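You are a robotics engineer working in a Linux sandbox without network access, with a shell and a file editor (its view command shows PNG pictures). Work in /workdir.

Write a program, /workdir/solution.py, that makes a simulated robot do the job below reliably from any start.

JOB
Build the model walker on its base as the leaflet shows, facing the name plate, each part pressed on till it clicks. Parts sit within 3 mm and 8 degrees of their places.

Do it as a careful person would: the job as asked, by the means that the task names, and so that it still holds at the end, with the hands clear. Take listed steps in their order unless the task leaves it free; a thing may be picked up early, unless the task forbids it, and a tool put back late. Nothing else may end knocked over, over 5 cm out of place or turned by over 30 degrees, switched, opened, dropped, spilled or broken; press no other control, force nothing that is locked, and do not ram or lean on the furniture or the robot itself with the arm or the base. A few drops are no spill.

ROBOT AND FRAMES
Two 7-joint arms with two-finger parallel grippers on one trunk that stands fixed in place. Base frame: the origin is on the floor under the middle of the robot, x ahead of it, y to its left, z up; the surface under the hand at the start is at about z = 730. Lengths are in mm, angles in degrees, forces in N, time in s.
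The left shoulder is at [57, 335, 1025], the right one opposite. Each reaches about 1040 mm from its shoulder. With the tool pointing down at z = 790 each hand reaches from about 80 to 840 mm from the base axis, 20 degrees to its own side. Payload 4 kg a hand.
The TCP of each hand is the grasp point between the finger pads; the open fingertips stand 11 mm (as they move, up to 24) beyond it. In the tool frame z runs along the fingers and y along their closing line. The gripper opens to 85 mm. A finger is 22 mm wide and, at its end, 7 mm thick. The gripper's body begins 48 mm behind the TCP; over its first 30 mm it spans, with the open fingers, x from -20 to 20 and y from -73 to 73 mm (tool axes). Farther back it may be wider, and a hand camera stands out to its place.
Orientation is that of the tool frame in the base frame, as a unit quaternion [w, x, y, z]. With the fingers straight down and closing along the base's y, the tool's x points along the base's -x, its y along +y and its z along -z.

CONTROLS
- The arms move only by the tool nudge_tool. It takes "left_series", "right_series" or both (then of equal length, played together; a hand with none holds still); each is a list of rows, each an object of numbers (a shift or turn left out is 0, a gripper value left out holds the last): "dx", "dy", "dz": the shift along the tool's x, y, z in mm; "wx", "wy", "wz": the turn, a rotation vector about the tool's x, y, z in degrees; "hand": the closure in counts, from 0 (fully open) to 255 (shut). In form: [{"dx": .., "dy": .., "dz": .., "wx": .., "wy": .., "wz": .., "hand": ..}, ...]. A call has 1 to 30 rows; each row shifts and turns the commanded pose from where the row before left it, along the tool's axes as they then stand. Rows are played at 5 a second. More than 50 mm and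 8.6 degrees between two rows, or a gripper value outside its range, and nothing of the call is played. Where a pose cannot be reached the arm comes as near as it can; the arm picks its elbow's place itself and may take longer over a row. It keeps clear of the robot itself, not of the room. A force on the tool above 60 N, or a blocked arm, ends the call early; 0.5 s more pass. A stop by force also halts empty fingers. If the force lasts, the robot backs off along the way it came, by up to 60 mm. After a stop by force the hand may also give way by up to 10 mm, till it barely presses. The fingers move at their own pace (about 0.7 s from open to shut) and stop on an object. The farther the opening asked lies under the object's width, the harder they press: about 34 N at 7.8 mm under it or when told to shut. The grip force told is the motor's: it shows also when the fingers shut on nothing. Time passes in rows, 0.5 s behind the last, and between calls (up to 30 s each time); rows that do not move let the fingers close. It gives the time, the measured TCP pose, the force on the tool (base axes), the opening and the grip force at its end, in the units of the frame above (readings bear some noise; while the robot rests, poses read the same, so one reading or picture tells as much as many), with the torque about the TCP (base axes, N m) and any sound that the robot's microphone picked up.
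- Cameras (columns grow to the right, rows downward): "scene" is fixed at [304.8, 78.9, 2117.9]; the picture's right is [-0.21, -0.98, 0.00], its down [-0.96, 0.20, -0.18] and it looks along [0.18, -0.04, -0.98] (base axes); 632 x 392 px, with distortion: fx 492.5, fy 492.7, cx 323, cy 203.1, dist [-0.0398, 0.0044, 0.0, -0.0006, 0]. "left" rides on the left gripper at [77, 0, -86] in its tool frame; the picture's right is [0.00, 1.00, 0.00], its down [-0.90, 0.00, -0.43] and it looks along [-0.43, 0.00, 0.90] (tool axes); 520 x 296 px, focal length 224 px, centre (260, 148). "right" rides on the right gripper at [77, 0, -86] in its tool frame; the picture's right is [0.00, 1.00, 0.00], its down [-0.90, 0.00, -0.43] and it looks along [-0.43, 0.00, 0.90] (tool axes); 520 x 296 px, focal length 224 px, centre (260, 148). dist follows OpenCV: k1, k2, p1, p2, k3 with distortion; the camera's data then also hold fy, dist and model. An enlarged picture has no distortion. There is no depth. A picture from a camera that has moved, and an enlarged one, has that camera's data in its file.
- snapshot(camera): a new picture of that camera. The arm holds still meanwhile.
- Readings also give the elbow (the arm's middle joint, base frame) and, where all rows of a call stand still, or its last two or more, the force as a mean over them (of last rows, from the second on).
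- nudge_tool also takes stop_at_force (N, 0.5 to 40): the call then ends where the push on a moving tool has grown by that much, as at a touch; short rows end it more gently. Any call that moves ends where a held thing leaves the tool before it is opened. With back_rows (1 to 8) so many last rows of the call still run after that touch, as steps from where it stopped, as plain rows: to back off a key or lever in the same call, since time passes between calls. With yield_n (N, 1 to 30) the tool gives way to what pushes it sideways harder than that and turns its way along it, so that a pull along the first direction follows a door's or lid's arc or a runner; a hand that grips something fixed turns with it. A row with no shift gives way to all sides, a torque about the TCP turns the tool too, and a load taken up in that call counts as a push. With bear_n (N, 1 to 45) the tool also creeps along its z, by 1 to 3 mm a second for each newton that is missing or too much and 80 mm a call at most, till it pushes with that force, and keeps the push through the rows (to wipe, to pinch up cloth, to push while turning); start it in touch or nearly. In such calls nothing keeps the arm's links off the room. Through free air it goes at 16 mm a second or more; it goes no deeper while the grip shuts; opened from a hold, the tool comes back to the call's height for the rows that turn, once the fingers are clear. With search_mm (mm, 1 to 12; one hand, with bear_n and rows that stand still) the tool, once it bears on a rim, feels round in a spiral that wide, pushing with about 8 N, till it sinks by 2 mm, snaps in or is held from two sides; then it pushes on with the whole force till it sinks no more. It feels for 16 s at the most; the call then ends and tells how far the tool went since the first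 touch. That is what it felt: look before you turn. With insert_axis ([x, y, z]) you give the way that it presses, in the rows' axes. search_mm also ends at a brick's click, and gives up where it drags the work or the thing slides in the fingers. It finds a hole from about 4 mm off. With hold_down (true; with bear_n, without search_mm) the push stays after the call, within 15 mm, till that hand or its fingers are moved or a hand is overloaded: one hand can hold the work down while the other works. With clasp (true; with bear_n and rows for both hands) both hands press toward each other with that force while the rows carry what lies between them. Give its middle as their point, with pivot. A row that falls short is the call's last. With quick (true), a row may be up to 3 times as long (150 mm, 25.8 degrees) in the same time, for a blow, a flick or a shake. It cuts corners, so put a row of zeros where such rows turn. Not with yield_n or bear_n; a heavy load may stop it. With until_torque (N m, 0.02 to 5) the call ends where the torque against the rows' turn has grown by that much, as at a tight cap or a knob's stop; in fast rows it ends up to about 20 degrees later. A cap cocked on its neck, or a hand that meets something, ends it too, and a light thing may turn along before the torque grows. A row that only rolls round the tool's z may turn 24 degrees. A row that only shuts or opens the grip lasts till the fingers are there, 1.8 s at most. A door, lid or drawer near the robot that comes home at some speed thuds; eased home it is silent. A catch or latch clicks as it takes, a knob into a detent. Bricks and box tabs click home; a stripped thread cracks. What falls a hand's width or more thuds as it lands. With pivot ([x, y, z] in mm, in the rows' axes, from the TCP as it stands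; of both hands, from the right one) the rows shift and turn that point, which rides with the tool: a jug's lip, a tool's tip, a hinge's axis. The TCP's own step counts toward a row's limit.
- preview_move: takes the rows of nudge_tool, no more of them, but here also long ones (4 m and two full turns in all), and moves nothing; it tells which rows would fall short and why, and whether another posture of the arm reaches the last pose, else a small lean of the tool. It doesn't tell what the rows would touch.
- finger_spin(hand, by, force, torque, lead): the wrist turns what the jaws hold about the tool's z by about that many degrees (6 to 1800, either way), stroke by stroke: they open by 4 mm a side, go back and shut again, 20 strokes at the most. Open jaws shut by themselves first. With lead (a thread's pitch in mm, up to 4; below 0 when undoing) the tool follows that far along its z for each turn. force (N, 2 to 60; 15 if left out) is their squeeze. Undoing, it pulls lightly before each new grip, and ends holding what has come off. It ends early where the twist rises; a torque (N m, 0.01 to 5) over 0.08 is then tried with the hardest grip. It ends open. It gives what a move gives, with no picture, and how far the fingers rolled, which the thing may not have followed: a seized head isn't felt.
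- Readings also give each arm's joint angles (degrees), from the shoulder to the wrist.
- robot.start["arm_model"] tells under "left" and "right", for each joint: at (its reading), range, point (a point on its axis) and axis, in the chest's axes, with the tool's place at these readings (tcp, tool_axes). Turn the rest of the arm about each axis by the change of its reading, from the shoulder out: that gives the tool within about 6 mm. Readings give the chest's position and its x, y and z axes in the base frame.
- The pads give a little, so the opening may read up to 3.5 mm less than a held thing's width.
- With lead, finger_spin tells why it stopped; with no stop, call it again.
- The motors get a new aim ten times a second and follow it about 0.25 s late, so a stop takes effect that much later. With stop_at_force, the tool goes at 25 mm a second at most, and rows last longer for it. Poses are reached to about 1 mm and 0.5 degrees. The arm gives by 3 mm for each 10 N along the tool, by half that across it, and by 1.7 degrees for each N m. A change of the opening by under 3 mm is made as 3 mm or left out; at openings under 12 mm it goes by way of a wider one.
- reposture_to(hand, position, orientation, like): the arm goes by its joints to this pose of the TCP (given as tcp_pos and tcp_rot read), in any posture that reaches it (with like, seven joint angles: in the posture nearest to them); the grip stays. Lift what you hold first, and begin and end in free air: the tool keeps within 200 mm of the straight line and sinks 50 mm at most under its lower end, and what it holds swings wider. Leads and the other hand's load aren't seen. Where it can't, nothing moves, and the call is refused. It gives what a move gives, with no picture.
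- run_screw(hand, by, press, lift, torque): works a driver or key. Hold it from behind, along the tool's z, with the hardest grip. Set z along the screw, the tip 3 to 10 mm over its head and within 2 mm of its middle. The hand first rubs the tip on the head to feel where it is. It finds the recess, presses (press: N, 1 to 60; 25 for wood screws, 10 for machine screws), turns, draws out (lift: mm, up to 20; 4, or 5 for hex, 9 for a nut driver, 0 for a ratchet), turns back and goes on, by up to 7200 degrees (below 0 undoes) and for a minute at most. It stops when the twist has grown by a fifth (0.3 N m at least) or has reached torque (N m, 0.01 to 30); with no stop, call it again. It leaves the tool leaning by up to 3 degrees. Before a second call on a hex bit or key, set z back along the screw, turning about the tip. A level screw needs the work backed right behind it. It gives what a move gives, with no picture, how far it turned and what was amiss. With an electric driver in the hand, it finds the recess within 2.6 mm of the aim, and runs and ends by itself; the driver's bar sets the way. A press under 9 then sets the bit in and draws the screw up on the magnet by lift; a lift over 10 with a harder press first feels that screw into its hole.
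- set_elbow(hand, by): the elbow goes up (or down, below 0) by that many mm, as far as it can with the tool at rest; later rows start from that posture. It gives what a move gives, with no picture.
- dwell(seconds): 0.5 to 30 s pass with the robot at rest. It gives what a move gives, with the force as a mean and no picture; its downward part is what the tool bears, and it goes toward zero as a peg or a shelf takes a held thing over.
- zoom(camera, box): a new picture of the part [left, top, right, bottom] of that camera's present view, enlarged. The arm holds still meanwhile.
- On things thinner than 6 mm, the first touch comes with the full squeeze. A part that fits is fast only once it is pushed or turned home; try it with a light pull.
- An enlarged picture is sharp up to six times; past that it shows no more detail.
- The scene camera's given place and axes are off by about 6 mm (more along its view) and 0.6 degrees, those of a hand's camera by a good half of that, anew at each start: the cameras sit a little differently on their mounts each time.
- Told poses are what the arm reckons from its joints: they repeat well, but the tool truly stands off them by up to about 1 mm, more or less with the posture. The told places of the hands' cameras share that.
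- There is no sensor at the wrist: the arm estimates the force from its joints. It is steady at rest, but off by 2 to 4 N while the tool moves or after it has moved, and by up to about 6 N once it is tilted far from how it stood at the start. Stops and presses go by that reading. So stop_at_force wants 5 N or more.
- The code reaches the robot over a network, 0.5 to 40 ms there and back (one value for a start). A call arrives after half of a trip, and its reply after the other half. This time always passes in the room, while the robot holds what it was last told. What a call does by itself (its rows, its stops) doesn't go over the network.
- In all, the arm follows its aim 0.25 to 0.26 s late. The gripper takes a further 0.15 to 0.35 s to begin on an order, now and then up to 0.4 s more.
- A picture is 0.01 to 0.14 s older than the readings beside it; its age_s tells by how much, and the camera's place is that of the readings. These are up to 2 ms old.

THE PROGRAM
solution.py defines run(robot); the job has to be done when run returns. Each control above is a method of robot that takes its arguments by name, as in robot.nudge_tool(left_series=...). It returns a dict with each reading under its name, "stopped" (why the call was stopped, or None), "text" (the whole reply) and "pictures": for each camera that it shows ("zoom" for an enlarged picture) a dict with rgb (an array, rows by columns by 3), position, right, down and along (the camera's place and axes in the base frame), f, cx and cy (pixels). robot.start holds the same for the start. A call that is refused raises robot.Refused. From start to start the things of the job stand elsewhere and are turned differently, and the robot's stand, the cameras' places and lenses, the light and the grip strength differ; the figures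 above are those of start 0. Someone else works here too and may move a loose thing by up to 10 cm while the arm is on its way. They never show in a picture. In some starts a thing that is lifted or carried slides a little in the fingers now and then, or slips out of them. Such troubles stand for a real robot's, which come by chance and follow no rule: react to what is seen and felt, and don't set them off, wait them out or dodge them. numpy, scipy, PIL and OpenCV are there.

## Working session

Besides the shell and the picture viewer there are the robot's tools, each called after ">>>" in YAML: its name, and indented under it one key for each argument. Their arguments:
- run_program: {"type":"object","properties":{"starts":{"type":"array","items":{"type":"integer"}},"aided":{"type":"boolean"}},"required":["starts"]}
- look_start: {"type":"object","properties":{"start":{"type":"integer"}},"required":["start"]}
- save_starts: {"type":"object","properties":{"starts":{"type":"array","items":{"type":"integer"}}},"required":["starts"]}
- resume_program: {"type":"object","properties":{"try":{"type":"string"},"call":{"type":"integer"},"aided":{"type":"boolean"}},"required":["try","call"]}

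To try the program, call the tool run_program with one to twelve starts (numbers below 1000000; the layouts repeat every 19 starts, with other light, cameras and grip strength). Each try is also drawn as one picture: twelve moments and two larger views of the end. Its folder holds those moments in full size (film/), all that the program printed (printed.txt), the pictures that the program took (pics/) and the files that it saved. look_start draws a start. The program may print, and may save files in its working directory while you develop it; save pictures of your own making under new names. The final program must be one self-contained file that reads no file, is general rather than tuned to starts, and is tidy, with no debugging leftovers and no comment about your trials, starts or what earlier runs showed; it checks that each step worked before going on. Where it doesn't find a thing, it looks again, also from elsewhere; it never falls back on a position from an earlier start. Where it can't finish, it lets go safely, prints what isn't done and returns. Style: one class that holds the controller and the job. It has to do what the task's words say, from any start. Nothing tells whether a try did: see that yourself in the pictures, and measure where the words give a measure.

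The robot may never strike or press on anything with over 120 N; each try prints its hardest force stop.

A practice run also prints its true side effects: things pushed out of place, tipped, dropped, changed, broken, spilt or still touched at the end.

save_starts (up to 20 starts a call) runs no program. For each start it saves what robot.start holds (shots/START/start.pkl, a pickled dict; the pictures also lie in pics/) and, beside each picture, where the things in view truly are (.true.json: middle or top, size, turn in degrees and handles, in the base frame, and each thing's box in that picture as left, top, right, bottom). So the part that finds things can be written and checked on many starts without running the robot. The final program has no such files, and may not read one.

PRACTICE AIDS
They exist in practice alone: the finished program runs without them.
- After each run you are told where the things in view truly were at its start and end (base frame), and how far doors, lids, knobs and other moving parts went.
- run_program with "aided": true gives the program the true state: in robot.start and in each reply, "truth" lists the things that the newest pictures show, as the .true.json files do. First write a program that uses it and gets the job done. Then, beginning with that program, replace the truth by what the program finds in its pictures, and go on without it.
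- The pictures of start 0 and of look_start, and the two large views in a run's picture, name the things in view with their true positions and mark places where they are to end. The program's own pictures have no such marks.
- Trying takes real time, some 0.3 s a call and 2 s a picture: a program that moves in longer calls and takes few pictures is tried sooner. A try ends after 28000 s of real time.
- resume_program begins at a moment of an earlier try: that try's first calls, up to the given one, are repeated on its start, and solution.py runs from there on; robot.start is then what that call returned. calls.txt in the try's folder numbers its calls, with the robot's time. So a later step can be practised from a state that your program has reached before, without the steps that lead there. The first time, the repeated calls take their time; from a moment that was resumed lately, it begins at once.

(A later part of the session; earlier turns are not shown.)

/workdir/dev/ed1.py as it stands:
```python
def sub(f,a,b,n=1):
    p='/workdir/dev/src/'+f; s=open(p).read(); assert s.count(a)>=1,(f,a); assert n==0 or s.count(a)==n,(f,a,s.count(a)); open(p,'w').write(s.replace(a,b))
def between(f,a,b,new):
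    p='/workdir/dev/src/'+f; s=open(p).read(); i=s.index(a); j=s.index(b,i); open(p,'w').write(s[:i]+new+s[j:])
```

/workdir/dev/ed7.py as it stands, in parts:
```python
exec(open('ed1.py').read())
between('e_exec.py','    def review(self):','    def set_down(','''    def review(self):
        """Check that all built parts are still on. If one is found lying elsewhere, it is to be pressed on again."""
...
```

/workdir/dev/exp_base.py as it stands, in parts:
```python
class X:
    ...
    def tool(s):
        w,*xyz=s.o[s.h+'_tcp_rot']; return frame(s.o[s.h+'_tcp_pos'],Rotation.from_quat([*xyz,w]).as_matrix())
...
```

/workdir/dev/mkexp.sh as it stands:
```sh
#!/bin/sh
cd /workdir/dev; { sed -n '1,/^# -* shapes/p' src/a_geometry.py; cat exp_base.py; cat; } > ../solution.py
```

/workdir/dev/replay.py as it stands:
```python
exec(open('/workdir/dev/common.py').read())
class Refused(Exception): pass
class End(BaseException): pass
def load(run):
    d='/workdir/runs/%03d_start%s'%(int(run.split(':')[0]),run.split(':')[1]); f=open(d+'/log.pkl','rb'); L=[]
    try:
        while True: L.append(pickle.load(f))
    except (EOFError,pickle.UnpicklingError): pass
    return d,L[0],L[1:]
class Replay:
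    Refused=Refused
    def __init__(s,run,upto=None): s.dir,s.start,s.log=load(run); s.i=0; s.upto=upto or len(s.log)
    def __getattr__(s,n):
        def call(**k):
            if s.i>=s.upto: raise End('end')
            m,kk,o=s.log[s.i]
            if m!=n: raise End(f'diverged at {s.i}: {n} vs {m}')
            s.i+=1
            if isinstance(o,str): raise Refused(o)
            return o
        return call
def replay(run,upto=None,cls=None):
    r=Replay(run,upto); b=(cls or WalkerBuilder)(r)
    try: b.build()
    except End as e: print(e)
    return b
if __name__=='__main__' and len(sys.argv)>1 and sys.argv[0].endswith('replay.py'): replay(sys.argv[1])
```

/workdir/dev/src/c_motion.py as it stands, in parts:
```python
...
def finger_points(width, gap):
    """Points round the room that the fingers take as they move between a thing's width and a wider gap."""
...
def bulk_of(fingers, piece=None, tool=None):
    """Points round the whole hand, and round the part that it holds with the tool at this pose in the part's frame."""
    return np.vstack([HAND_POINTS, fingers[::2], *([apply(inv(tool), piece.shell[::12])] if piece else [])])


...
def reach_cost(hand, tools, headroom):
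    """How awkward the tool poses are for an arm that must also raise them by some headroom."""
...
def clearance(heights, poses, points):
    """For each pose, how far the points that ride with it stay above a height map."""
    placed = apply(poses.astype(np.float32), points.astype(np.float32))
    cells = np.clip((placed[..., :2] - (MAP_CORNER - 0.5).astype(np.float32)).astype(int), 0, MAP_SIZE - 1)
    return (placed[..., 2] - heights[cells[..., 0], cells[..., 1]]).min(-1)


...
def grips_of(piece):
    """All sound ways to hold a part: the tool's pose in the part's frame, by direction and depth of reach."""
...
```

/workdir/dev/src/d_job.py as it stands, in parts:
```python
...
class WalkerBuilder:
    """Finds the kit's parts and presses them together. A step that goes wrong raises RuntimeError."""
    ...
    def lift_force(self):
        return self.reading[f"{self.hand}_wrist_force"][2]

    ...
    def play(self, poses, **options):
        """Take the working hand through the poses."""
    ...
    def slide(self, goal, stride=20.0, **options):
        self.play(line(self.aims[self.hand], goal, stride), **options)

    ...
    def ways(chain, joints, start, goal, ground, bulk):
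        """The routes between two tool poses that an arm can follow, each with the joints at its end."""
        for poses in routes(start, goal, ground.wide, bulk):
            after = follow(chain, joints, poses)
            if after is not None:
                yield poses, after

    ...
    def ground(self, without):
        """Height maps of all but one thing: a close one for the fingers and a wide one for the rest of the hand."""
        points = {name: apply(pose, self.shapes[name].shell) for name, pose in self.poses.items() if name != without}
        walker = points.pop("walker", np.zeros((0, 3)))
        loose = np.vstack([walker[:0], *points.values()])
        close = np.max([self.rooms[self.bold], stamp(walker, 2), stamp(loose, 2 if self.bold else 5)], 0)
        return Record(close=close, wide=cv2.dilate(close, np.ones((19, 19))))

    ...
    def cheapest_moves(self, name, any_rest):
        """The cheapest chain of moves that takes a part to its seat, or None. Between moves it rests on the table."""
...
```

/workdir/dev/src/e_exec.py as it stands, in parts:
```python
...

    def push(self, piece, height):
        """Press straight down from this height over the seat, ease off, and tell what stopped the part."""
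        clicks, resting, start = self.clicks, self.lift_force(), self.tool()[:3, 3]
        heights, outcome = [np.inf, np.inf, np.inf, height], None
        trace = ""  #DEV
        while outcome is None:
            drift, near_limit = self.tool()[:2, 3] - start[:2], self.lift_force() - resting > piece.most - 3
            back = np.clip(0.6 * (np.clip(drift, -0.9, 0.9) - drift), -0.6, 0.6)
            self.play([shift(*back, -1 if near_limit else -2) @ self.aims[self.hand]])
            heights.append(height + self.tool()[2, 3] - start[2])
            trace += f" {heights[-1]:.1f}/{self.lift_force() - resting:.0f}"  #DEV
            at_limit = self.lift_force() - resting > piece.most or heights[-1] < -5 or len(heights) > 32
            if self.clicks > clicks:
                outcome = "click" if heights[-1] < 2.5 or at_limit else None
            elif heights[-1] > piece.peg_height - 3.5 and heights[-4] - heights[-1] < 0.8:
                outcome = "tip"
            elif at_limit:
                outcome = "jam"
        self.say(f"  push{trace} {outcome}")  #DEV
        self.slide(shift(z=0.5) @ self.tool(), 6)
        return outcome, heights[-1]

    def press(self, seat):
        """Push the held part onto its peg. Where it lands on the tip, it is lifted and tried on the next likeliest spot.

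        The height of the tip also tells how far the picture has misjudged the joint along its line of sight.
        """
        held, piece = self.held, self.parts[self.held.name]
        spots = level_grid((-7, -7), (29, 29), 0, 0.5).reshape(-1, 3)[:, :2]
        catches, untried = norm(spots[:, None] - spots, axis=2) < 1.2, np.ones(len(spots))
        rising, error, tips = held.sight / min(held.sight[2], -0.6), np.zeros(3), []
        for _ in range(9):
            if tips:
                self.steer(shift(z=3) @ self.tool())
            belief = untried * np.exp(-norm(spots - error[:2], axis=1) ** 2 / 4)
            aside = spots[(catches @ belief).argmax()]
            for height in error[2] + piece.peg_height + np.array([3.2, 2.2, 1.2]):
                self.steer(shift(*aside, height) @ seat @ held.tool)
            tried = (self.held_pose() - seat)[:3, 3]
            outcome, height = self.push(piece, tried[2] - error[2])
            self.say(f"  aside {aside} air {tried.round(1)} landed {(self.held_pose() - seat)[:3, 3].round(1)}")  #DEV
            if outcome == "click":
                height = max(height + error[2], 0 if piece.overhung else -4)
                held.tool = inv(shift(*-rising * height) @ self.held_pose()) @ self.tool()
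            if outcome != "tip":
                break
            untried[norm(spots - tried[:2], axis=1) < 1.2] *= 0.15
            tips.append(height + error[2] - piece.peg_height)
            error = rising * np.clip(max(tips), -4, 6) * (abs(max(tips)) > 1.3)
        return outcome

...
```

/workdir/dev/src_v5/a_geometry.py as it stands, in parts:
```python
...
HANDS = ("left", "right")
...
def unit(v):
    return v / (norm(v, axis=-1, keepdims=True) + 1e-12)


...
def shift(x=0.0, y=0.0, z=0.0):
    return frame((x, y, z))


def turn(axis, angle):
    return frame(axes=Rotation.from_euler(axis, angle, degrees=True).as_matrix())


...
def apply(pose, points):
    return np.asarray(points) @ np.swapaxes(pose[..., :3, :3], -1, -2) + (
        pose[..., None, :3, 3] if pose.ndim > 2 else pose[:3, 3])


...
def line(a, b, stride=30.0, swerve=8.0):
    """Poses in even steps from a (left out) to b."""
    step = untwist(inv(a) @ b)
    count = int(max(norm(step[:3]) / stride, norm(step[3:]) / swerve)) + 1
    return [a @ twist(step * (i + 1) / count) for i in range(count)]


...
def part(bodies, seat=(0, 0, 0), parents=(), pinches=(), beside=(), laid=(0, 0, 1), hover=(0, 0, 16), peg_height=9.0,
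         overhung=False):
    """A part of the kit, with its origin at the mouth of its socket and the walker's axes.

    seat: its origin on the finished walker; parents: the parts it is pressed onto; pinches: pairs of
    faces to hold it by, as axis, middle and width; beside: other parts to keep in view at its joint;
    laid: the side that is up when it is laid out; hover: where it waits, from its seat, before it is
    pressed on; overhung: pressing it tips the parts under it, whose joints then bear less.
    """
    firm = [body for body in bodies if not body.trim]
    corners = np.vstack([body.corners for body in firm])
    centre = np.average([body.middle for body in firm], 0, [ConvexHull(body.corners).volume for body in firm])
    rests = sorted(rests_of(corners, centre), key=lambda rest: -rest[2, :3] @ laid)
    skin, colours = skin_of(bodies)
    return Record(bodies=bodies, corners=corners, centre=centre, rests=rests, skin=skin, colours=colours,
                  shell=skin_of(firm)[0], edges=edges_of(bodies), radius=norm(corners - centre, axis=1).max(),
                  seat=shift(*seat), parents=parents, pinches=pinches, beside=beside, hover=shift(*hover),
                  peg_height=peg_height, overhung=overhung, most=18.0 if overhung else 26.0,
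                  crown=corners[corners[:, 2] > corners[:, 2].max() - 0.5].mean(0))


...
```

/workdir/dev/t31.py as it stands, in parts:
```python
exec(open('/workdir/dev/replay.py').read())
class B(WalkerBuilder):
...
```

```bash
cd /workdir/dev && cat > ed8.py <<'E'
exec(open('ed1.py').read())
between('e_exec.py','    def push(self','    def press(self','''    def push(self, piece, height):
        """Press down from this height over the seat, ease off, and tell what stopped the part.

        A shoulder is pressed slantwise, toward the hip, or the torso would be levered off.
        """
        clicks, resting, start = self.clicks, self.lift_force(), self.tool()[:3, 3]
        inward = -unit(self.poses["walker"][:2, :2] @ piece.seat[:2, 3]) * piece.overhung
        heights, drift, force, outcome = [np.inf, np.inf, np.inf, height], np.zeros(2), 0.0, None
        trace = ""  #DEV
        while outcome is None:
            step, astray = 1 if force > piece.most - 3 else 2, drift - inward * max(drift @ inward, 0)
            aside = np.clip(0.6 * (np.clip(astray, -0.9, 0.9) - astray), -0.6, 0.6) + 0.38 * step * inward * (force > 3)
            self.play([shift(*aside, -step) @ self.aims[self.hand]])
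            drift, force = self.tool()[:2, 3] - start[:2], self.lift_force() - resting
            heights.append(height + self.tool()[2, 3] - start[2])
            trace += f" {heights[-1]:.1f}/{force:.0f}" + f"/{drift @ inward:.1f}" * piece.overhung  #DEV
            at_limit = force > piece.most or heights[-1] < -5 or drift @ inward < -3.2 or len(heights) > 32
            if self.clicks > clicks:
                outcome = "click" if heights[-1] < 2.5 or at_limit else None
            elif heights[-1] > piece.peg_height - 3.5 and heights[-4] - heights[-1] < 0.8:
                outcome = "tip"
            elif at_limit:
                outcome = "jam"
        self.say(f"  push{trace} {outcome}")  #DEV
        self.slide(shift(z=0.5) @ self.tool(), 6)
        return outcome, heights[-1]

''')
sub('a_geometry.py','most=18.0 if overhung else 26.0','most=21.0 if overhung else 26.0')
E
python3 ed8.py && ./mk.sh; cd /workdir/runs; grep -h "review unseen \['" 022*/say.txt | head -20; grep -c "review" 022*/say.txt; grep -h "play" 022*/say.txt | awk '{print $4}' | sort | head -5 | tr '\n' ' '; grep -h " walker [01]" 022*/say.txt | awk '{print $4}' | sort | head -8 | tr '\n' ' '; grep -h " tip$" 022*/say.txt | wc -l; sed -n '/claw arm/,$p' 022_start31/say.txt | head -30 | cut -c1-150; grep "check\|square" 022_start32/say.txt | tail -12
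```

```text
1728 ../solution.py
 463.9 s    review unseen ['torso', 'claw arm']
 468.0 s    review unseen ['torso', 'claw arm']
 471.4 s    review unseen ['torso', 'claw arm']
 474.7 s    review unseen ['torso', 'claw arm']
 478.1 s    review unseen ['torso', 'claw arm']
022_start16/say.txt:7
022_start18/say.txt:7
022_start29/say.txt:7
022_start30/say.txt:10
022_start31/say.txt:7
022_start32/say.txt:7
0.62 0.64 0.65 0.67 0.67 1.23 1.25 1.25 1.26 1.27 1.27 1.28 1.28 4
  82.8 s  scene error [ 9.8 -0.2] found ['claw arm', 'torso', 'hip', 'straight leg', 'lamp arm', 'bent leg', 'head', 'walker']
  82.8 s  leaflet namespace(span=array([-150.25202161,  249.74797839]), x=np.float64(821.7940879961197), slope=np.float64(1.6653345369377348e-16))
  82.8 s  bent leg: left 48>45 w18
 102.0 s    sight 1.34 moved [3.7 4.3]
 103.5 s    sight 1.38 moved [0.5 0.6]
 107.1 s    gap 17.9 of 18, force 40.6 off [ 0.1  0.4 -0.1  0.1  0.2  0.3]
 111.3 s    walker 1.33 changed [ 0.6  0.  -0.   0.  -0.  -0.1]
 111.3 s    held 1.27 1.25 fast changed [ 0.7 -0.3  0.5 -0.   0.   0. ]
 113.8 s    held 1.23 1.23 fast changed [-0.  0. -0. -0.  0.  0.]
 125.0 s    push 7.7/0 7.1/1 5.6/3 5.4/4 5.0/7 4.7/8 3.4/10 2.9/12 2.5/14 -1.4/12 click
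 125.9 s    aside [0. 0.] air [-0.2 -0.6 10.2] landed [-0.1 -0.8 -1.3]
 125.9 s    footing 0.43 changed [ 0.3  0.3 -0.   0.  -0.  -0.2]
 125.9 s    square [ 0.2 -0.4  0.5] 0.3 force [1.5, -3.3, 3.8]
 128.4 s  the bent leg has clicked home
 128.4 s    review unseen []
 128.4 s  straight leg: left 33>60 w18
 135.0 s    sight 1.43 moved [2.9 5.4]
 136.3 s    sight 1.45 moved [0.8 0.4]
 140.2 s    gap 17.9 of 18, force 40.5 off [ 0.8 -0.3 -0.   0.  -0.3  0.3]
 144.3 s    walker 1.33 changed [ 0.3  0.4 -0.   0.  -0.   0.8]
 144.3 s    held 1.33 1.35 fast changed [ 0.5 -0.8  0.5 -0.   0.   0. ]
 147.2 s    held 1.29 1.31 fast changed [-0. -0. -0. -0.  0.  0.]
 158.3 s    push 9.0/0 7.4/2 6.7/3 6.0/5 5.6/7 4.4/8 3.9/10 3.5/11 3.1/12 -0.9/11 click
 160.0 s    aside [0. 0.] air [ 0.2 -0.6 10.1] landed [ 1.3 -0.9 -0.8]
 160.0 s    footing 0.65 changed [-0.8 -0.5 -0.   0.  -0.   0.5]
 160.0 s    square [0.7 0.3 0.7] 0.7 force [2.2, -2.5, -0.4]
 161.0 s    square [0.6 0.2 0.8] 0.3 force [1.2, -1.9, 0.2]
 161.7 s    square [-0.1 -0.1  0.8] 0.4 force [3.1, -2.6, 0.7]
 164.5 s  the straight leg has clicked home
 164.5 s    review unseen []
 306.3 s    square [ 0.3 -0.3  0.7] 0.2 force [-0.4, 0.3, 0.7]
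 370.7 s    square [ 0.6 -1.2 -0.7] 0.7 force [0.9, -0.6, 0.7]
 371.8 s    square [-0.3 -0.6  0.3] 0.1 force [1.2, 0.0, -0.6]
 372.6 s    square [ 0.1 -0.1  0.5] 0.2 force [0.4, -1.7, 0.1]
 412.6 s    square [ 0.2 -1.1  0.6] 1.9 force [-1.1, 0.0, 2.2]
 413.6 s    square [ 0.2 -0.4  0.8] 0.2 force [-0.8, -0.8, 0.4]
 446.7 s    square [0.8 0.1 1.2] 1.3 force [0.7, -0.2, -1.1]
 447.9 s    square [1.  0.1 1.3] 0.1 force [0.3, 0.2, 2.1]
 448.6 s    square [0.7 0.1 1.3] 0.1 force [1.5, -0.3, 3.0]
 449.3 s    square [0.5 0.1 1.3] 0.1 force [1.3, -0.2, 4.3]
 455.6 s    square [-0.4  0.1  1.3] 0.5 force [1.9, -0.4, 5.1]
 458.7 s    check 1.32 base 0.67 hip 0.3,0.1/-0.3:0.00 tors 0.6,0.1/0.5:0.60 claw 0.1,0.5/-0.2:0.79 lamp 1.0,-0.1/0.1:0.73 head 0.6,0.2/0.7:0.75
```

>>> run_program:
  starts: [30,33,34,35,36,37,39,40]
  aided: true

```text
start 30: the program ran to its end; ended at 518 s after 461 calls; force stops 0; side effects: none; picture: runs/026_start30/film.png
truly, at the start (base frame, mm): model base middle [716.0, 32.0, 741.0], turned -79.0 degrees; bent model leg middle [719.0, -122.0, 740.0], turned -170.0 degrees; straight model leg middle [458.0, 127.0, 740.0], turned 55.0 degrees; model hip block middle [536.0, 5.0, 742.0], turned -145.0 degrees; model torso middle [536.0, -111.0, 755.0], turned 82.0 degrees; claw arm middle [652.0, -308.0, 745.0], turned -120.0 degrees; lamp arm middle [554.0, 125.0, 742.0], turned -165.0 degrees; model head middle [672.0, -230.0, 740.0], turned -5.0 degrees; blue patch lead middle [504.0, 236.0, 733.0]; blue plug middle [596.0, 215.0, 736.0], turned -90.0 degrees; blue plug middle [596.0, 257.0, 736.0], turned -90.0 degrees; yellow patch lead middle [504.0, 328.0, 733.0]; yellow plug middle [596.0, 307.0, 736.0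], turned -90.0 degrees; black piano key middle [527.0, -396.0, 744.0], turned -93.0 degrees; yellow plug middle [596.0, 349.0, 736.0], turned -90.0 degrees; white plug middle [596.0, 399.0, 736.0], turned -90.0 degrees
truly, at the end (base frame, mm): model base middle [714.0, 31.0, 741.0], turned -80.0 degrees; bent model leg middle [697.0, 50.0, 784.0], turned -81.0 degrees; straight model leg middle [727.0, 12.0, 784.0], turned -79.0 degrees; model hip block middle [712.0, 31.0, 827.0], turned -80.0 degrees; model torso middle [715.0, 31.0, 856.0], turned -79.0 degrees; claw arm middle [691.0, 69.0, 843.0], turned -78.0 degrees; lamp arm middle [709.0, -12.0, 843.0], turned -80.0 degrees; model head middle [711.0, 30.0, 883.0], turned -79.0 degrees; a piano key middle [509.0, -448.0, 738.0], turned -92.0 degrees; d piano key middle [509.0, -500.0, 738.0], turned -89.0 degrees; white patch lead middle [505.0, 421.0, 733.0]; black piano key middle [527.0, -396.0, 744.0], turned -93.0 degrees; high c piano key middle [509.0, -552.0, 738.0], turned -87.0 degrees; f piano key middle [509.0, -604.0, 738.0], turned -92.0 degrees; yellow patch lead middle [504.0, 328.0, 733.0]; white plug middle [596.0, 441.0, 736.0], turned -90.0 degrees
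 461.4 s  looking for the head
 517.9 s  the walker is built
 bent -0.7,-0.5,0.4/-1/0 stra -0.0,-0.7,0.4/1/0 hip -0.3,-0.2,0.5/0/1 tors 0.2,-1.3,0.5/1/1 claw 0.6,-1.4,0.2/2/1 lamp -0.5,-0.3,0.2/0/2 head 0.5,-2.1,0.5/1/0

start 33: the program ran to its end; ended at 146 s after 52 calls; force stops 0; side effects: none; picture: runs/026_start33/film.png
truly, at the start (base frame, mm): model base middle [727.0, -17.0, 741.0], turned 45.0 degrees; bent model leg middle [545.0, 272.0, 740.0], turned -105.0 degrees; straight model leg middle [738.0, 191.0, 740.0], turned -103.0 degrees; model hip block middle [452.0, 16.0, 742.0], turned -92.0 degrees; model torso middle [626.0, 127.0, 755.0], turned -153.0 degrees; claw arm middle [553.0, -18.0, 745.0], turned 21.0 degrees; lamp arm middle [463.0, 264.0, 742.0], turned -70.0 degrees; model head middle [637.0, 229.0, 740.0], turned -121.0 degrees; blue plug middle [596.0, 365.0, 736.0], turned -90.0 degrees; blue patch lead middle [504.0, 386.0, 733.0]; blue plug middle [596.0, 407.0, 736.0], turned -90.0 degrees; yellow plug middle [596.0, 457.0, 736.0], turned -90.0 degrees; black piano key middle [527.0, -246.0, 744.0], turned -93.0 degrees; yellow patch lead middle [504.0, 478.0, 733.0]; yellow plug middle [596.0, 499.0, 736.0], turned -90.0 degrees; black piano key middle [687.0, -231.0, 744.0], turned -93.0 degrees
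truly, at the end (base frame, mm): model base middle [727.0, -17.0, 741.0], turned 45.0 degrees; bent model leg middle [545.0, 272.0, 740.0], turned -105.0 degrees; straight model leg middle [738.0, 191.0, 740.0], turned -103.0 degrees; model hip block middle [452.0, 16.0, 742.0], turned -92.0 degrees; model torso middle [626.0, 127.0, 755.0], turned -153.0 degrees; claw arm middle [553.0, -18.0, 745.0], turned 21.0 degrees; lamp arm middle [463.0, 264.0, 742.0], turned -70.0 degrees; model head middle [637.0, 229.0, 740.0], turned -121.0 degrees; f piano key middle [509.0, -454.0, 738.0], turned -92.0 degrees; low c piano key middle [509.0, -506.0, 738.0], turned -87.0 degrees; yellow patch lead middle [504.0, 478.0, 733.0]; high c piano key middle [509.0, -402.0, 738.0], turned -87.0 degrees; blue patch lead middle [504.0, 386.0, 733.0]; white patch lead middle [505.0, 571.0, 733.0]; d piano key middle [509.0, -350.0, 738.0], turned -89.0 degrees; yellow plug middle [596.0, 457.0, 736.0], turned -90.0 degrees
  82.0 s  trouble: there is no way to bring the bent leg to its seat
  91.3 s  trouble: there is no way to bring the bent leg to its seat
  98.1 s  trouble: there is no way to bring the bent leg to its seat
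 104.6 s  trouble: there is no way to bring the bent leg to its seat
 111.0 s  trouble: there is no way to bring the bent leg to its seat
 111.0 s  trouble: there is no way to bring the bent leg to its seat
 111.0 s  trouble: there is no way to bring the bent leg to its seat
 111.0 s  trouble: there is no way to bring the bent leg to its seat
 111.0 s  trouble: there is no way to bring the bent leg to its seat
 111.0 s  trouble: there is no way to bring the bent leg to its seat
 111.0 s  trouble: there is no way to bring the bent leg to its seat
 111.0 s  trouble: there is no way to bring the bent leg to its seat
 111.0 s  trouble: there is no way to bring the bent leg to its seat
 111.0 s  trouble: there is no way to bring the bent leg to its seat
 146.0 s  not done: bent leg, straight leg, hip, torso, claw arm, lamp arm, head
 bent 96.7,346.0,-43.6/-150/94 stra 133.9,129.1,-43.6/-148/94 hip -171.1,219.6,-84.5/-137/0 tors 30.4,171.0,-100.5/162/0 claw -81.7,137.0,-97.8/-24/99 lamp -30.0,397.5,-100.8/-115/72 head 110.3,238.6,-142.5/-166/0

start 34: the program ran to its end; ended at 467 s after 427 calls; force stops 0; side effects: none; picture: runs/026_start34/film.png
truly, at the start (base frame, mm): model base middle [725.0, 62.0, 741.0], turned -41.0 degrees; bent model leg middle [574.0, 39.0, 740.0], turned 145.0 degrees; straight model leg middle [530.0, 177.0, 740.0], turned -154.0 degrees; model hip block middle [461.0, 298.0, 742.0], turned 64.0 degrees; model torso middle [683.0, -161.0, 755.0], turned -124.0 degrees; claw arm middle [774.0, -120.0, 745.0], turned -115.0 degrees; lamp arm middle [425.0, 138.0, 742.0], turned 173.0 degrees; model head middle [678.0, 201.0, 740.0], turned -96.0 degrees; black piano key middle [528.0, -246.0, 744.0], turned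 -93.0 degrees; a piano key middle [509.0, -298.0, 738.0], turned -92.0 degrees; d piano key middle [509.0, -350.0, 738.0], turned -89.0 degrees; black piano key middle [688.0, -231.0, 744.0], turned -93.0 degrees; black piano key middle [678.0, -273.0, 744.0], turned -86.0 degrees; high c piano key middle [509.0, -402.0, 738.0], turned -87.0 degrees; black piano key middle [688.0, -319.0, 744.0], turned -88.0 degrees; blue patch lead middle [504.0, 386.0, 733.0]
truly, at the end (base frame, mm): model base middle [725.0, 61.0, 741.0], turned -40.0 degrees; bent model leg middle [700.0, 65.0, 784.0], turned -40.0 degrees; straight model leg middle [747.0, 55.0, 784.0], turned -42.0 degrees; model hip block middle [723.0, 60.0, 827.0], turned -42.0 degrees; model torso middle [726.0, 63.0, 856.0], turned -43.0 degrees; claw arm middle [684.0, 78.0, 843.0], turned -40.0 degrees; lamp arm middle [747.0, 24.0, 843.0], turned -40.0 degrees; model head middle [723.0, 61.0, 883.0], turned -40.0 degrees; f piano key middle [509.0, -454.0, 738.0], turned -92.0 degrees; low c piano key middle [509.0, -506.0, 738.0], turned -87.0 degrees; yellow patch lead middle [504.0, 478.0, 733.0]; high c piano key middle [509.0, -402.0, 738.0], turned -87.0 degrees; blue patch lead middle [504.0, 386.0, 733.0]; white patch lead middle [504.0, 571.0, 733.0]; d piano key middle [509.0, -350.0, 738.0], turned -89.0 degrees; yellow plug middle [596.0, 457.0, 736.0], turned -90.0 degrees
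 467.4 s  the walker is built
 bent -0.7,-0.1,0.4/0/0 stra -0.3,-0.7,0.4/-2/0 hip -0.9,-0.3,0.5/-2/0 tors -0.5,-0.1,0.5/-3/0 claw -0.3,1.3,0.2/0/1 lamp -1.4,-2.1,0.2/0/1 head -1.5,-0.3,0.5/0/0

start 35: the program ran to its end; ended at 509 s after 456 calls; force stops 0; side effects: none; picture: runs/026_start35/film.png
truly, at the start (base frame, mm): model base middle [599.0, -14.0, 741.0], turned -170.0 degrees; bent model leg middle [472.0, -76.0, 740.0], turned 48.0 degrees; straight model leg middle [613.0, 211.0, 740.0], turned -89.0 degrees; model hip block middle [606.0, -216.0, 742.0], turned 68.0 degrees; model torso middle [453.0, -189.0, 755.0], turned -87.0 degrees; claw arm middle [759.0, 51.0, 745.0], turned -30.0 degrees; lamp arm middle [751.0, -99.0, 742.0], turned 151.0 degrees; model head middle [403.0, 43.0, 740.0], turned -121.0 degrees; blue plug middle [546.0, 265.0, 736.0], turned -90.0 degrees; blue patch lead middle [454.0, 286.0, 733.0]; blue plug middle [546.0, 307.0, 736.0], turned -90.0 degrees; yellow plug middle [546.0, 357.0, 736.0], turned -90.0 degrees; yellow patch lead middle [454.0, 378.0, 733.0]; yellow plug middle [546.0, 399.0, 736.0], turned -90.0 degrees; black piano key middle [478.0, -346.0, 744.0], turned -93.0 degrees; black piano key middle [638.0, -331.0, 744.0], turned -93.0 degrees
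truly, at the end (base frame, mm): model base middle [597.0, -14.0, 741.0], turned -171.0 degrees; bent model leg middle [616.0, 1.0, 784.0], turned -172.0 degrees; straight model leg middle [578.0, -28.0, 784.0], turned -171.0 degrees; model hip block middle [598.0, -13.0, 827.0], turned -171.0 degrees; model torso middle [598.0, -18.0, 856.0], turned -171.0 degrees; claw arm middle [636.0, 6.0, 843.0], turned -170.0 degrees; lamp arm middle [555.0, -10.0, 843.0], turned -171.0 degrees; model head middle [598.0, -14.0, 883.0], turned -171.0 degrees; d piano key middle [459.0, -450.0, 738.0], turned -89.0 degrees; high c piano key middle [459.0, -502.0, 738.0], turned -87.0 degrees; white patch lead middle [454.0, 471.0, 733.0]; a piano key middle [459.0, -398.0, 738.0], turned -92.0 degrees; f piano key middle [459.0, -554.0, 738.0], turned -92.0 degrees; yellow patch lead middle [454.0, 378.0, 733.0]; white plug middle [546.0, 491.0, 736.0], turned -90.0 degrees; white plug middle [546.0, 449.0, 736.0], turned -90.0 degrees
 508.6 s  the walker is built
 bent -0.1,1.1,0.4/-1/0 stra -0.0,0.7,0.4/0/0 hip -1.1,1.0,0.5/0/0 tors -0.4,1.9,0.5/0/0 claw 0.4,1.0,0.2/1/1 lamp -1.2,1.6,0.2/0/0 head -1.0,1.2,0.5/0/0

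start 36: the program ran to its end; ended at 536 s after 495 calls; force stops 0; side effects: none; picture: runs/026_start36/film.png
truly, at the start (base frame, mm): model base middle [662.0, -65.0, 741.0], turned -82.0 degrees; bent model leg middle [663.0, 162.0, 740.0], turned -5.0 degrees; straight model leg middle [651.0, 69.0, 740.0], turned 112.0 degrees; model hip block middle [795.0, 1.0, 742.0], turned 39.0 degrees; model torso middle [677.0, -214.0, 755.0], turned -81.0 degrees; claw arm middle [485.0, -21.0, 745.0], turned 90.0 degrees; lamp arm middle [477.0, 168.0, 742.0], turned -23.0 degrees; model head middle [763.0, 93.0, 740.0], turned 54.0 degrees; black piano key middle [527.0, -346.0, 744.0], turned -93.0 degrees; a piano key middle [509.0, -398.0, 738.0], turned -92.0 degrees; d piano key middle [509.0, -450.0, 738.0], turned -89.0 degrees; black piano key middle [687.0, -331.0, 744.0], turned -93.0 degrees; black piano key middle [677.0, -373.0, 744.0], turned -86.0 degrees; blue patch lead middle [504.0, 286.0, 733.0]; high c piano key middle [509.0, -502.0, 738.0], turned -87.0 degrees; black piano key middle [687.0, -419.0, 744.0], turned -88.0 degrees
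truly, at the end (base frame, mm): model base middle [660.0, -64.0, 741.0], turned -82.0 degrees; bent model leg middle [644.0, -44.0, 784.0], turned -81.0 degrees; straight model leg middle [673.0, -83.0, 784.0], turned -82.0 degrees; model hip block middle [658.0, -63.0, 827.0], turned -82.0 degrees; model torso middle [662.0, -62.0, 856.0], turned -81.0 degrees; claw arm middle [640.0, -23.0, 843.0], turned -83.0 degrees; lamp arm middle [654.0, -106.0, 843.0], turned -82.0 degrees; model head middle [659.0, -63.0, 883.0], turned -81.0 degrees; d piano key middle [509.0, -450.0, 738.0], turned -89.0 degrees; high c piano key middle [509.0, -502.0, 738.0], turned -87.0 degrees; white patch lead middle [505.0, 471.0, 733.0]; a piano key middle [509.0, -398.0, 738.0], turned -92.0 degrees; f piano key middle [509.0, -554.0, 738.0], turned -92.0 degrees; yellow patch lead middle [504.0, 378.0, 733.0]; black piano key middle [527.0, -346.0, 744.0], turned -93.0 degrees; low c piano key middle [509.0, -606.0, 738.0], turned -87.0 degrees
 536.2 s  the walker is built
 bent -1.0,-0.1,0.4/1/0 stra -0.4,0.0,0.4/0/0 hip -1.3,-0.0,0.5/0/0 tors -1.7,0.0,0.5/1/0 claw -1.4,0.6,0.2/-1/0 lamp -1.3,0.3,0.2/0/0 head -1.1,0.1,0.5/1/0

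start 37: the program ran to its end; ended at 507 s after 493 calls; force stops 0; side effects: none; picture: runs/026_start37/film.png
truly, at the start (base frame, mm): model base middle [684.0, 6.0, 741.0], turned 16.0 degrees; bent model leg middle [638.0, -190.0, 740.0], turned -92.0 degrees; straight model leg middle [552.0, -72.0, 740.0], turned 125.0 degrees; model hip block middle [536.0, -246.0, 742.0], turned -132.0 degrees; model torso middle [725.0, -226.0, 755.0], turned 125.0 degrees; claw arm middle [816.0, -102.0, 745.0], turned 6.0 degrees; lamp arm middle [478.0, 69.0, 742.0], turned -74.0 degrees; model head middle [573.0, 98.0, 740.0], turned 110.0 degrees; black piano key middle [527.0, -346.0, 744.0], turned -93.0 degrees; black piano key middle [687.0, -331.0, 744.0], turned -93.0 degrees; a piano key middle [509.0, -398.0, 738.0], turned -92.0 degrees; black piano key middle [677.0, -373.0, 744.0], turned -86.0 degrees; black piano key middle [687.0, -419.0, 744.0], turned -88.0 degrees; d piano key middle [509.0, -450.0, 738.0], turned -89.0 degrees; high c piano key middle [509.0, -502.0, 738.0], turned -87.0 degrees; f piano key middle [509.0, -554.0, 738.0], turned -92.0 degrees
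truly, at the end (base frame, mm): model base middle [685.0, 5.0, 741.0], turned 16.0 degrees; bent model leg middle [668.0, -13.0, 784.0], turned 15.0 degrees; straight model leg middle [702.0, 21.0, 784.0], turned 17.0 degrees; model hip block middle [685.0, 4.0, 827.0], turned 17.0 degrees; model torso middle [684.0, 8.0, 856.0], turned 17.0 degrees; claw arm middle [649.0, -20.0, 843.0], turned 16.0 degrees; lamp arm middle [728.0, 6.0, 843.0], turned 17.0 degrees; model head middle [685.0, 5.0, 883.0], turned 16.0 degrees; d piano key middle [509.0, -450.0, 738.0], turned -89.0 degrees; high c piano key middle [509.0, -502.0, 738.0], turned -87.0 degrees; white patch lead middle [505.0, 471.0, 733.0]; a piano key middle [509.0, -398.0, 738.0], turned -92.0 degrees; f piano key middle [509.0, -554.0, 738.0], turned -92.0 degrees; yellow patch lead middle [504.0, 378.0, 733.0]; black piano key middle [527.0, -346.0, 744.0], turned -93.0 degrees; low c piano key middle [509.0, -606.0, 738.0], turned -87.0 degrees
 506.6 s  the walker is built
 bent -0.3,0.3,0.4/-1/0 stra -0.2,0.5,0.4/1/0 hip -0.3,0.8,0.5/1/0 tors -0.1,0.9,0.5/1/0 claw 0.5,0.5,0.1/0/1 lamp -0.4,1.2,0.1/1/1 head 0.0,1.0,0.5/0/0

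start 39: the program ran to its end; ended at 148 s after 50 calls; force stops 0; side effects: none; picture: runs/026_start39/film.png
truly, at the start (base frame, mm): model base middle [625.0, -17.0, 741.0], turned 69.0 degrees; bent model leg middle [748.0, 64.0, 740.0], turned 92.0 degrees; straight model leg middle [430.0, -87.0, 740.0], turned -144.0 degrees; model hip block middle [702.0, 162.0, 742.0], turned 150.0 degrees; model torso middle [578.0, -224.0, 755.0], turned 16.0 degrees; claw arm middle [474.0, -220.0, 745.0], turned 110.0 degrees; lamp arm middle [522.0, 182.0, 742.0], turned 103.0 degrees; model head middle [597.0, 173.0, 740.0], turned -168.0 degrees; black piano key middle [477.0, -346.0, 744.0], turned -93.0 degrees; blue plug middle [546.0, 265.0, 736.0], turned -90.0 degrees; black piano key middle [637.0, -331.0, 744.0], turned -93.0 degrees; blue patch lead middle [454.0, 286.0, 733.0]; blue plug middle [546.0, 307.0, 736.0], turned -90.0 degrees; a piano key middle [459.0, -398.0, 738.0], turned -92.0 degrees; black piano key middle [627.0, -373.0, 744.0], turned -86.0 degrees; yellow plug middle [546.0, 357.0, 736.0], turned -90.0 degrees
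truly, at the end (base frame, mm): model base middle [625.0, -17.0, 741.0], turned 69.0 degrees; bent model leg middle [748.0, 64.0, 740.0], turned 92.0 degrees; straight model leg middle [430.0, -87.0, 740.0], turned -144.0 degrees; model hip block middle [702.0, 162.0, 742.0], turned 150.0 degrees; model torso middle [578.0, -224.0, 755.0], turned 16.0 degrees; claw arm middle [474.0, -220.0, 745.0], turned 110.0 degrees; lamp arm middle [522.0, 182.0, 742.0], turned 103.0 degrees; model head middle [597.0, 173.0, 740.0], turned -168.0 degrees; d piano key middle [459.0, -450.0, 738.0], turned -89.0 degrees; high c piano key middle [459.0, -502.0, 738.0], turned -87.0 degrees; white patch lead middle [455.0, 471.0, 733.0]; a piano key middle [459.0, -398.0, 738.0], turned -92.0 degrees; f piano key middle [459.0, -554.0, 738.0], turned -92.0 degrees; yellow patch lead middle [454.0, 378.0, 733.0]; white plug middle [546.0, 491.0, 736.0], turned -90.0 degrees; black piano key middle [477.0, -346.0, 744.0], turned -93.0 degrees
  84.4 s  trouble: there is no way to bring the bent leg to its seat
  91.7 s  trouble: there is no way to bring the bent leg to its seat
  99.7 s  trouble: there is no way to bring the bent leg to its seat
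 106.0 s  trouble: there is no way to bring the bent leg to its seat
 112.4 s  trouble: there is no way to bring the bent leg to its seat
 112.4 s  trouble: there is no way to bring the bent leg to its seat
 112.4 s  trouble: there is no way to bring the bent leg to its seat
 112.4 s  trouble: there is no way to bring the bent leg to its seat
 112.4 s  trouble: there is no way to bring the bent leg to its seat
 112.4 s  trouble: there is no way to bring the bent leg to its seat
 112.4 s  trouble: there is no way to bring the bent leg to its seat
 112.4 s  trouble: there is no way to bring the bent leg to its seat
 112.4 s  trouble: there is no way to bring the bent leg to its seat
 112.4 s  trouble: there is no way to bring the bent leg to its seat
 147.8 s  not done: bent leg, straight leg, hip, torso, claw arm, lamp arm, head
 bent 140.7,-72.9,-43.6/23/94 stra -156.2,146.8,-43.6/147/94 hip 194.7,-5.9,-84.5/81/0 tors -210.1,-32.6,-100.5/-53/0 claw -201.6,82.9,-97.8/41/99 lamp 106.8,179.6,-100.8/34/72 head 167.3,95.2,-142.5/123/0

start 40: the program ran to its end; ended at 450 s after 426 calls; force stops 0; side effects: none; picture: runs/026_start40/film.png
truly, at the start (base frame, mm): model base middle [691.0, 71.0, 741.0], turned 92.0 degrees; bent model leg middle [433.0, -26.0, 740.0], turned 173.0 degrees; straight model leg middle [685.0, 200.0, 740.0], turned 152.0 degrees; model hip block middle [731.0, 311.0, 742.0], turned 115.0 degrees; model torso middle [554.0, 145.0, 755.0], turned 52.0 degrees; claw arm middle [500.0, 276.0, 745.0], turned 76.0 degrees; lamp arm middle [516.0, 62.0, 742.0], turned -3.0 degrees; model head middle [421.0, 54.0, 740.0], turned 45.0 degrees; black piano key middle [478.0, -246.0, 744.0], turned -93.0 degrees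; black piano key middle [638.0, -231.0, 744.0], turned -93.0 degrees; blue plug middle [546.0, 365.0, 736.0], turned -90.0 degrees; black piano key middle [628.0, -273.0, 744.0], turned -86.0 degrees; blue patch lead middle [454.0, 386.0, 733.0]; a piano key middle [459.0, -298.0, 738.0], turned -92.0 degrees; blue plug middle [546.0, 407.0, 736.0], turned -90.0 degrees; black piano key middle [638.0, -319.0, 744.0], turned -88.0 degrees
truly, at the end (base frame, mm): model base middle [690.0, 70.0, 741.0], turned 92.0 degrees; bent model leg middle [704.0, 49.0, 784.0], turned 93.0 degrees; straight model leg middle [679.0, 90.0, 783.0], turned 91.0 degrees; model hip block middle [691.0, 70.0, 826.0], turned 92.0 degrees; model torso middle [687.0, 70.0, 855.0], turned 92.0 degrees; claw arm middle [706.0, 28.0, 843.0], turned 91.0 degrees; lamp arm middle [699.0, 112.0, 843.0], turned 95.0 degrees; model head middle [691.0, 70.0, 883.0], turned 93.0 degrees; f piano key middle [459.0, -454.0, 738.0], turned -92.0 degrees; low c piano key middle [459.0, -506.0, 738.0], turned -87.0 degrees; yellow patch lead middle [454.0, 478.0, 733.0]; high c piano key middle [459.0, -402.0, 738.0], turned -87.0 degrees; blue patch lead middle [454.0, 386.0, 733.0]; white patch lead middle [454.0, 571.0, 733.0]; d piano key middle [459.0, -350.0, 738.0], turned -89.0 degrees; yellow plug middle [546.0, 457.0, 736.0], turned -90.0 degrees
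 450.4 s  the walker is built
 bent -0.5,-0.3,0.4/1/0 stra -0.6,0.1,-0.6/-1/0 hip -0.0,0.8,-0.5/0/0 tors 0.1,0.7,-0.5/0/0 claw -0.5,0.1,0.2/-1/0 lamp -0.4,1.6,0.2/3/0 head -0.0,0.0,0.5/1/0
```

```bash
cd /workdir/dev && head -7 ../runs/026_start33/say.txt | cut -c1-200; head -7 ../runs/026_start39/say.txt | cut -c1-200; head -7 ../runs/019_start14/say.txt | cut -c1-200; cat > t32.py <<'E'
exec(open('/workdir/dev/replay.py').read())
class B(WalkerBuilder):
    def say(s,t): pass
    def plan(s,name):
        pickle.dump({k:v for k,v in vars(s).items() if k!='robot'},open(f'state_{sys.argv[1][4:]}.pkl','wb')); raise End('saved')
b=replay(sys.argv[1],cls=B)
for n,p in b.poses.items(): print(n,apply(p,b.shapes[n].centre).round(),p[2,:3].round(2),np.degrees(np.arctan2(p[1,0],p[0,0])).round())
g=b.ground(None); im=np.clip((g.close-730)*3,0,255).astype('u1')[::-1,::-1][100:800,200:1200]
cv2.imwrite(f'g_{sys.argv[1][4:]}.png',im[::2,::2])
E
for s in 33 39; do OMP_NUM_THREADS=1 python3 t32.py 026:$s > t32_$s.txt 2>&1 & done; wait; cat t32_33.txt t32_39.txt; python3 -c "
import cv2,numpy as np
cv2.imwrite('o.png',np.hstack([cv2.imread('g_33.png'),cv2.imread('g_39.png')]))"
```

```text
   9.2 s  leaflet namespace(span=array([-95.41980812, 246.58019188]), x=np.float64(852.9016707907275), slope=np.float64(-0.13999999999999996))
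  51.5 s  right camera is off by [-0.6  0.6  1.9  0.3 -0.3  0.8], edges agree 0.59
  82.0 s  left camera is off by [ 1.7 -2.6 -2.8 -0.1  0.3  0.3], edges agree 0.64
  82.0 s  scene error [ -0.8 -14.7] found ['claw arm', 'torso', 'hip', 'straight leg', 'lamp arm', 'bent leg', 'head', 'walker']
  82.0 s  leaflet namespace(span=array([-110.1408584,  231.8591416]), x=np.float64(852.0868092021067), slope=np.float64(-0.13999999999999996))
  82.0 s  trouble: there is no way to bring the bent leg to its seat
  91.3 s  trouble: there is no way to bring the bent leg to its seat
   6.9 s  leaflet namespace(span=array([-244.38562271,  163.61437729]), x=np.float64(797.5440867960131), slope=np.float64(-0.009999999999999842))
  53.9 s  right camera is off by [-0.9  0.2  0.3 -0.5  0.   0.5], edges agree 0.51
  84.4 s  left camera is off by [-1.3  1.6 -2.8  0.   0.1 -0.4], edges agree 0.50
  84.4 s  scene error [8.4 0.8] found ['claw arm', 'torso', 'hip', 'bent leg', 'straight leg', 'lamp arm', 'head', 'walker']
  84.4 s  leaflet namespace(span=array([-243.5478484,  164.4521516]), x=np.float64(805.9013580040126), slope=np.float64(-0.009999999999999842))
  84.4 s  trouble: there is no way to bring the bent leg to its seat
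  91.7 s  trouble: there is no way to bring the bent leg to its seat
  10.3 s  leaflet namespace(span=array([-128.36440125,  195.63559875]), x=np.float64(859.171942963316), slope=np.float64(-0.12999999999999995))
  57.0 s  right camera is off by [-0.6  2.7  1.2 -0.1  0.4  0.4], edges agree 0.74
  87.7 s  left camera is off by [ 3.1 -2.8  4.  -0.   0.1  0.1], edges agree 0.72
  87.7 s  scene error [-6.4 16.7] found ['claw arm', 'hip', 'torso', 'straight leg', 'lamp arm', 'bent leg', 'head', 'walker']
  87.7 s  leaflet namespace(span=array([-111.66432711,  212.33567289]), x=np.float64(852.8460765472668), slope=np.float64(-0.12999999999999995))
  87.7 s  bent leg!: left 27>27 w18, left 63>30 w18, left 15>15 w17
 100.3 s    sight 1.46 moved [1.4 4.4]
saved
claw arm [552. -28. 742.] [ 0.99  0.   -0.14] 20.0
torso [625. 129. 754.] [0. 0. 1.] -150.0
hip [453.  15. 738.] [0. 0. 1.] -90.0
straight leg [742. 205. 741.] [ 1.    0.   -0.06] -100.0
lamp arm [470. 260. 743.] [0.95 0.   0.31] -70.0
bent leg [544. 284. 741.] [ 1.    0.   -0.06] -110.0
head [636. 230. 740.] [0. 0. 1.] -120.0
walker [726. -15. 730.] [-0.  0.  1.] 45.0
saved
claw arm [ 485. -224.  742.] [ 0.99  0.   -0.14] 110.0
torso [ 579. -226.  754.] [0. 0. 1.] 20.0
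hip [701. 163. 738.] [0. 0. 1.] 150.0
bent leg [749.  53. 741.] [ 1.    0.   -0.06] 90.0
straight leg [440. -82. 741.] [ 1.    0.   -0.06] -150.0
lamp arm [512. 188. 743.] [0.95 0.   0.31] 100.0
head [595. 174. 740.] [0. 0. 1.] 110.0
walker [624. -17. 730.] [0. 0. 1.] 69.0
```

View /workdir/dev/o.png

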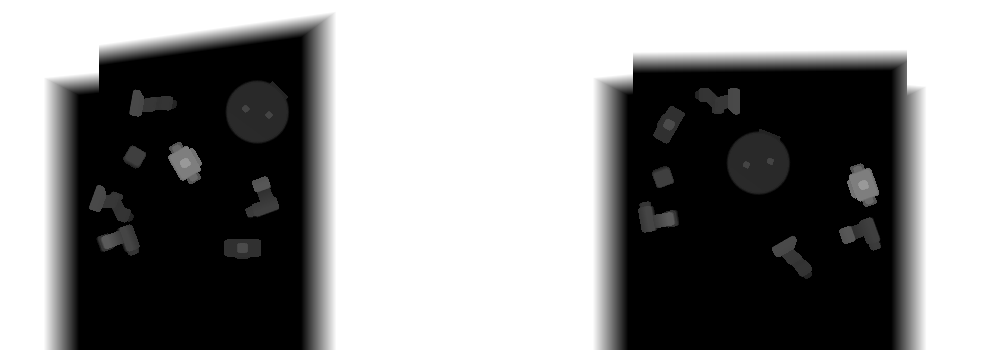

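```bash
cd /workdir/dev && cat plantest.py | head -50; cat > t33.py <<'E'
exec(open('/workdir/dev/common.py').read())
class B(WalkerBuilder):
    def __init__(s,f): vars(s).update(pickle.load(open(f,'rb')))
    def rehearse(s,name,move,joints,start,ground,crowded):
        r=super().rehearse(name,move,joints,start,ground,crowded); s.n+=1
        chain,grip=s.chains[move.hand],move.grip; grasp,release=move.source@grip.tool,move.target@grip.tool
        approach,retreat=[p@shift(z=-grip.standoff) for p in (grasp,release)]
        c1=clearance(ground.close,np.array(line(grasp,approach,6)),grip.fingers).min(); c2=clearance(ground.close,np.array(line(release,retreat,6)),grip.fingers).min()
        w=len(list(s.ways(chain,joints,start,approach,crowded,bulk_of(grip.fingers))))
        if s.n<9 and joints is READY: print('   ',r,move.hand,grasp[:3,3].round(),grasp[:3,2].round(2),release[:3,3].round(),release[:3,2].round(2),round(c1,1),round(c2,1),w)
        return r
    @staticmethod
    def place_costs(pose,grips,ground,seated):
        c=WalkerBuilder.place_costs(pose,grips,ground,seated); LOG.append(np.isfinite(c).sum(1)); return c
b=B(sys.argv[1]); name='bent leg'
for b.bold,any_rest in ((False,False),(False,True),(True,False),(True,True)):
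    LOG=[]; b.n=0; t=time.time(); m=b.cheapest_moves(name,any_rest); print(b.bold,any_rest,m and len(m),'rehearsals',b.n,'source',LOG[0],'seat',LOG[-1],'places',len(LOG),round(time.time()-t,1))
E
for s in 33 39; do OMP_NUM_THREADS=1 python3 t33.py state_$s.pkl > t33_$s.txt 2>&1 & done; wait; cat t33_33.txt t33_39.txt
```

```text
exec(open('/workdir/dev/common.py').read())
def mk(s):
    d=pickle.load(open(f'/workdir/shots/{s}/start.pkl','rb'))
    b=WalkerBuilder(Record(start=d)); tp=truthposes(json.load(open(f'/workdir/shots/{s}/pics/000_scene.true.json'))['things'],b.parts)
    tp['walker']=tp.pop('base'); b.poses={n:b.levelled(n,T) for n,T in tp.items()}; v=develop(d['pictures']['scene'],b.cameras['scene'])
    f=search([v],b.shapes['walker'],[np.eye(4)],b.poses['walker'][:2,3],30)[0][1]; v.pose=shift(*(b.poses['walker']-f)[:2,3])@v.pose
    b.mark_room([v]); return b
def lean(T): return int(np.degrees(np.arccos(min(1,-T[2,2]))))
for s in map(int,sys.argv[1:]):
    b=mk(s); t=time.time(); o=f'{s}:'
    for n in list(b.parts)[1:]:
        try:
            m=b.plan(n); o+=f' {n[:4]}{"!"*b.bold} '+','.join(f"{c.hand[0]}{lean(c.source@c.grip.tool)}>{lean(c.target@c.grip.tool)}w{c.grip.width:.0f}c{c.grip.cost:.1f}" for c in m.chain)+' |'
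        except RuntimeError as e: o+=f' {n[:4]} FAIL |'
        b.built.append(n); b.poses.pop(n); b.shapes['walker']=joined([b.parts[k] for k in b.built])
    print(o,round(time.time()-t),flush=True)
False False None rehearsals 0 source [0 0] seat [13 15] places 50 1.4
False True None rehearsals 0 source [0 0] seat [21 23] places 62 1.7
True False None rehearsals 0 source [0 0] seat [14 16] places 50 1.4
True True None rehearsals 0 source [0 0] seat [24 26] places 62 1.5
False False None rehearsals 0 source [0 0] seat [38 24] places 50 1.4
False True None rehearsals 0 source [0 0] seat [42 34] places 62 1.6
True False None rehearsals 0 source [0 0] seat [36 24] places 50 1.2
True True None rehearsals 0 source [0 0] seat [40 34] places 62 1.6
```

```bash
cd /workdir/dev && cat > t34.py <<'E'
exec(open('/workdir/dev/common.py').read())
class B(WalkerBuilder):
    def __init__(s,f): vars(s).update(pickle.load(open(f,'rb')))
b=B(sys.argv[1]); name='bent leg'; b.bold=True; piece=b.parts[name]; g=b.ground(name); now=b.poses[name]
print('top',apply(now,(0,11.9,65)).round())
for fam in grips_of(piece):
    tools=now@fam.tools
    if tools[0,2,2]<-0.3:
        F=finger_points(fam.width,fam.width+8); room=clearance(g.close,tools,F); i=np.argmin(fam.costs+100*(room<1.5))
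        T=np.array([tools[i],tools[i]@turn('z',180)])
        print(fam.width,T[0,:3,2].round(2),'fingers',room.max().round(1),(room>1.5).sum(),'hand',clearance(g.wide,T,HAND_POINTS).round(),[reach_cost(h,T,25)[0].round(1) for h in HANDS])
E
for s in 33 39; do OMP_NUM_THREADS=1 python3 t34.py state_$s.pkl; done
```

```text
top [520. 253. 739.]
18 [ 0.31  0.84 -0.45] fingers -8.4 0 hand [-35.   2.] [np.float64(0.0), np.float64(0.0)]
18 [ 0.26  0.7  -0.66] fingers -6.2 0 hand [ 2. 34.] [np.float64(0.0), np.float64(0.0)]
18 [ 0.19  0.52 -0.83] fingers -4.5 0 hand [38. 53.] [np.float64(0.0), np.float64(0.1)]
18 [ 0.11  0.3  -0.95] fingers -11.7 0 hand [50. 50.] [np.float64(0.0), np.float64(0.4)]
18 [ 0.02  0.06 -1.  ] fingers -7.4 0 hand [50. 50.] [np.float64(0.0), np.float64(2.2)]
18 [-0.07 -0.19 -0.98] fingers -3.0 0 hand [50. 50.] [np.float64(0.0), np.float64(inf)]
18 [-0.15 -0.42 -0.89] fingers 1.0 0 hand [54. 54.] [np.float64(0.0), np.float64(inf)]
top [760.  90. 739.]
18 [-0.   -0.89 -0.45] fingers 11.1 53 hand [-45. -45.] [np.float64(0.8), np.float64(inf)]
18 [-0.   -0.75 -0.66] fingers 12.9 45 hand [-25. -25.] [np.float64(0.4), np.float64(inf)]
18 [-0.   -0.55 -0.83] fingers 13.5 34 hand [-9. -9.] [np.float64(0.4), np.float64(inf)]
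18 [-0.   -0.32 -0.95] fingers 8.5 48 hand [4. 4.] [np.float64(0.9), np.float64(inf)]
18 [-0.   -0.06 -1.  ] fingers 12.8 82 hand [10. 10.] [np.float64(inf), np.float64(inf)]
18 [ 0.    0.2  -0.98] fingers 13.9 64 hand [9. 9.] [np.float64(inf), np.float64(inf)]
18 [ 0.    0.45 -0.89] fingers 13.7 28 hand [-1. -1.] [np.float64(inf), np.float64(inf)]
```

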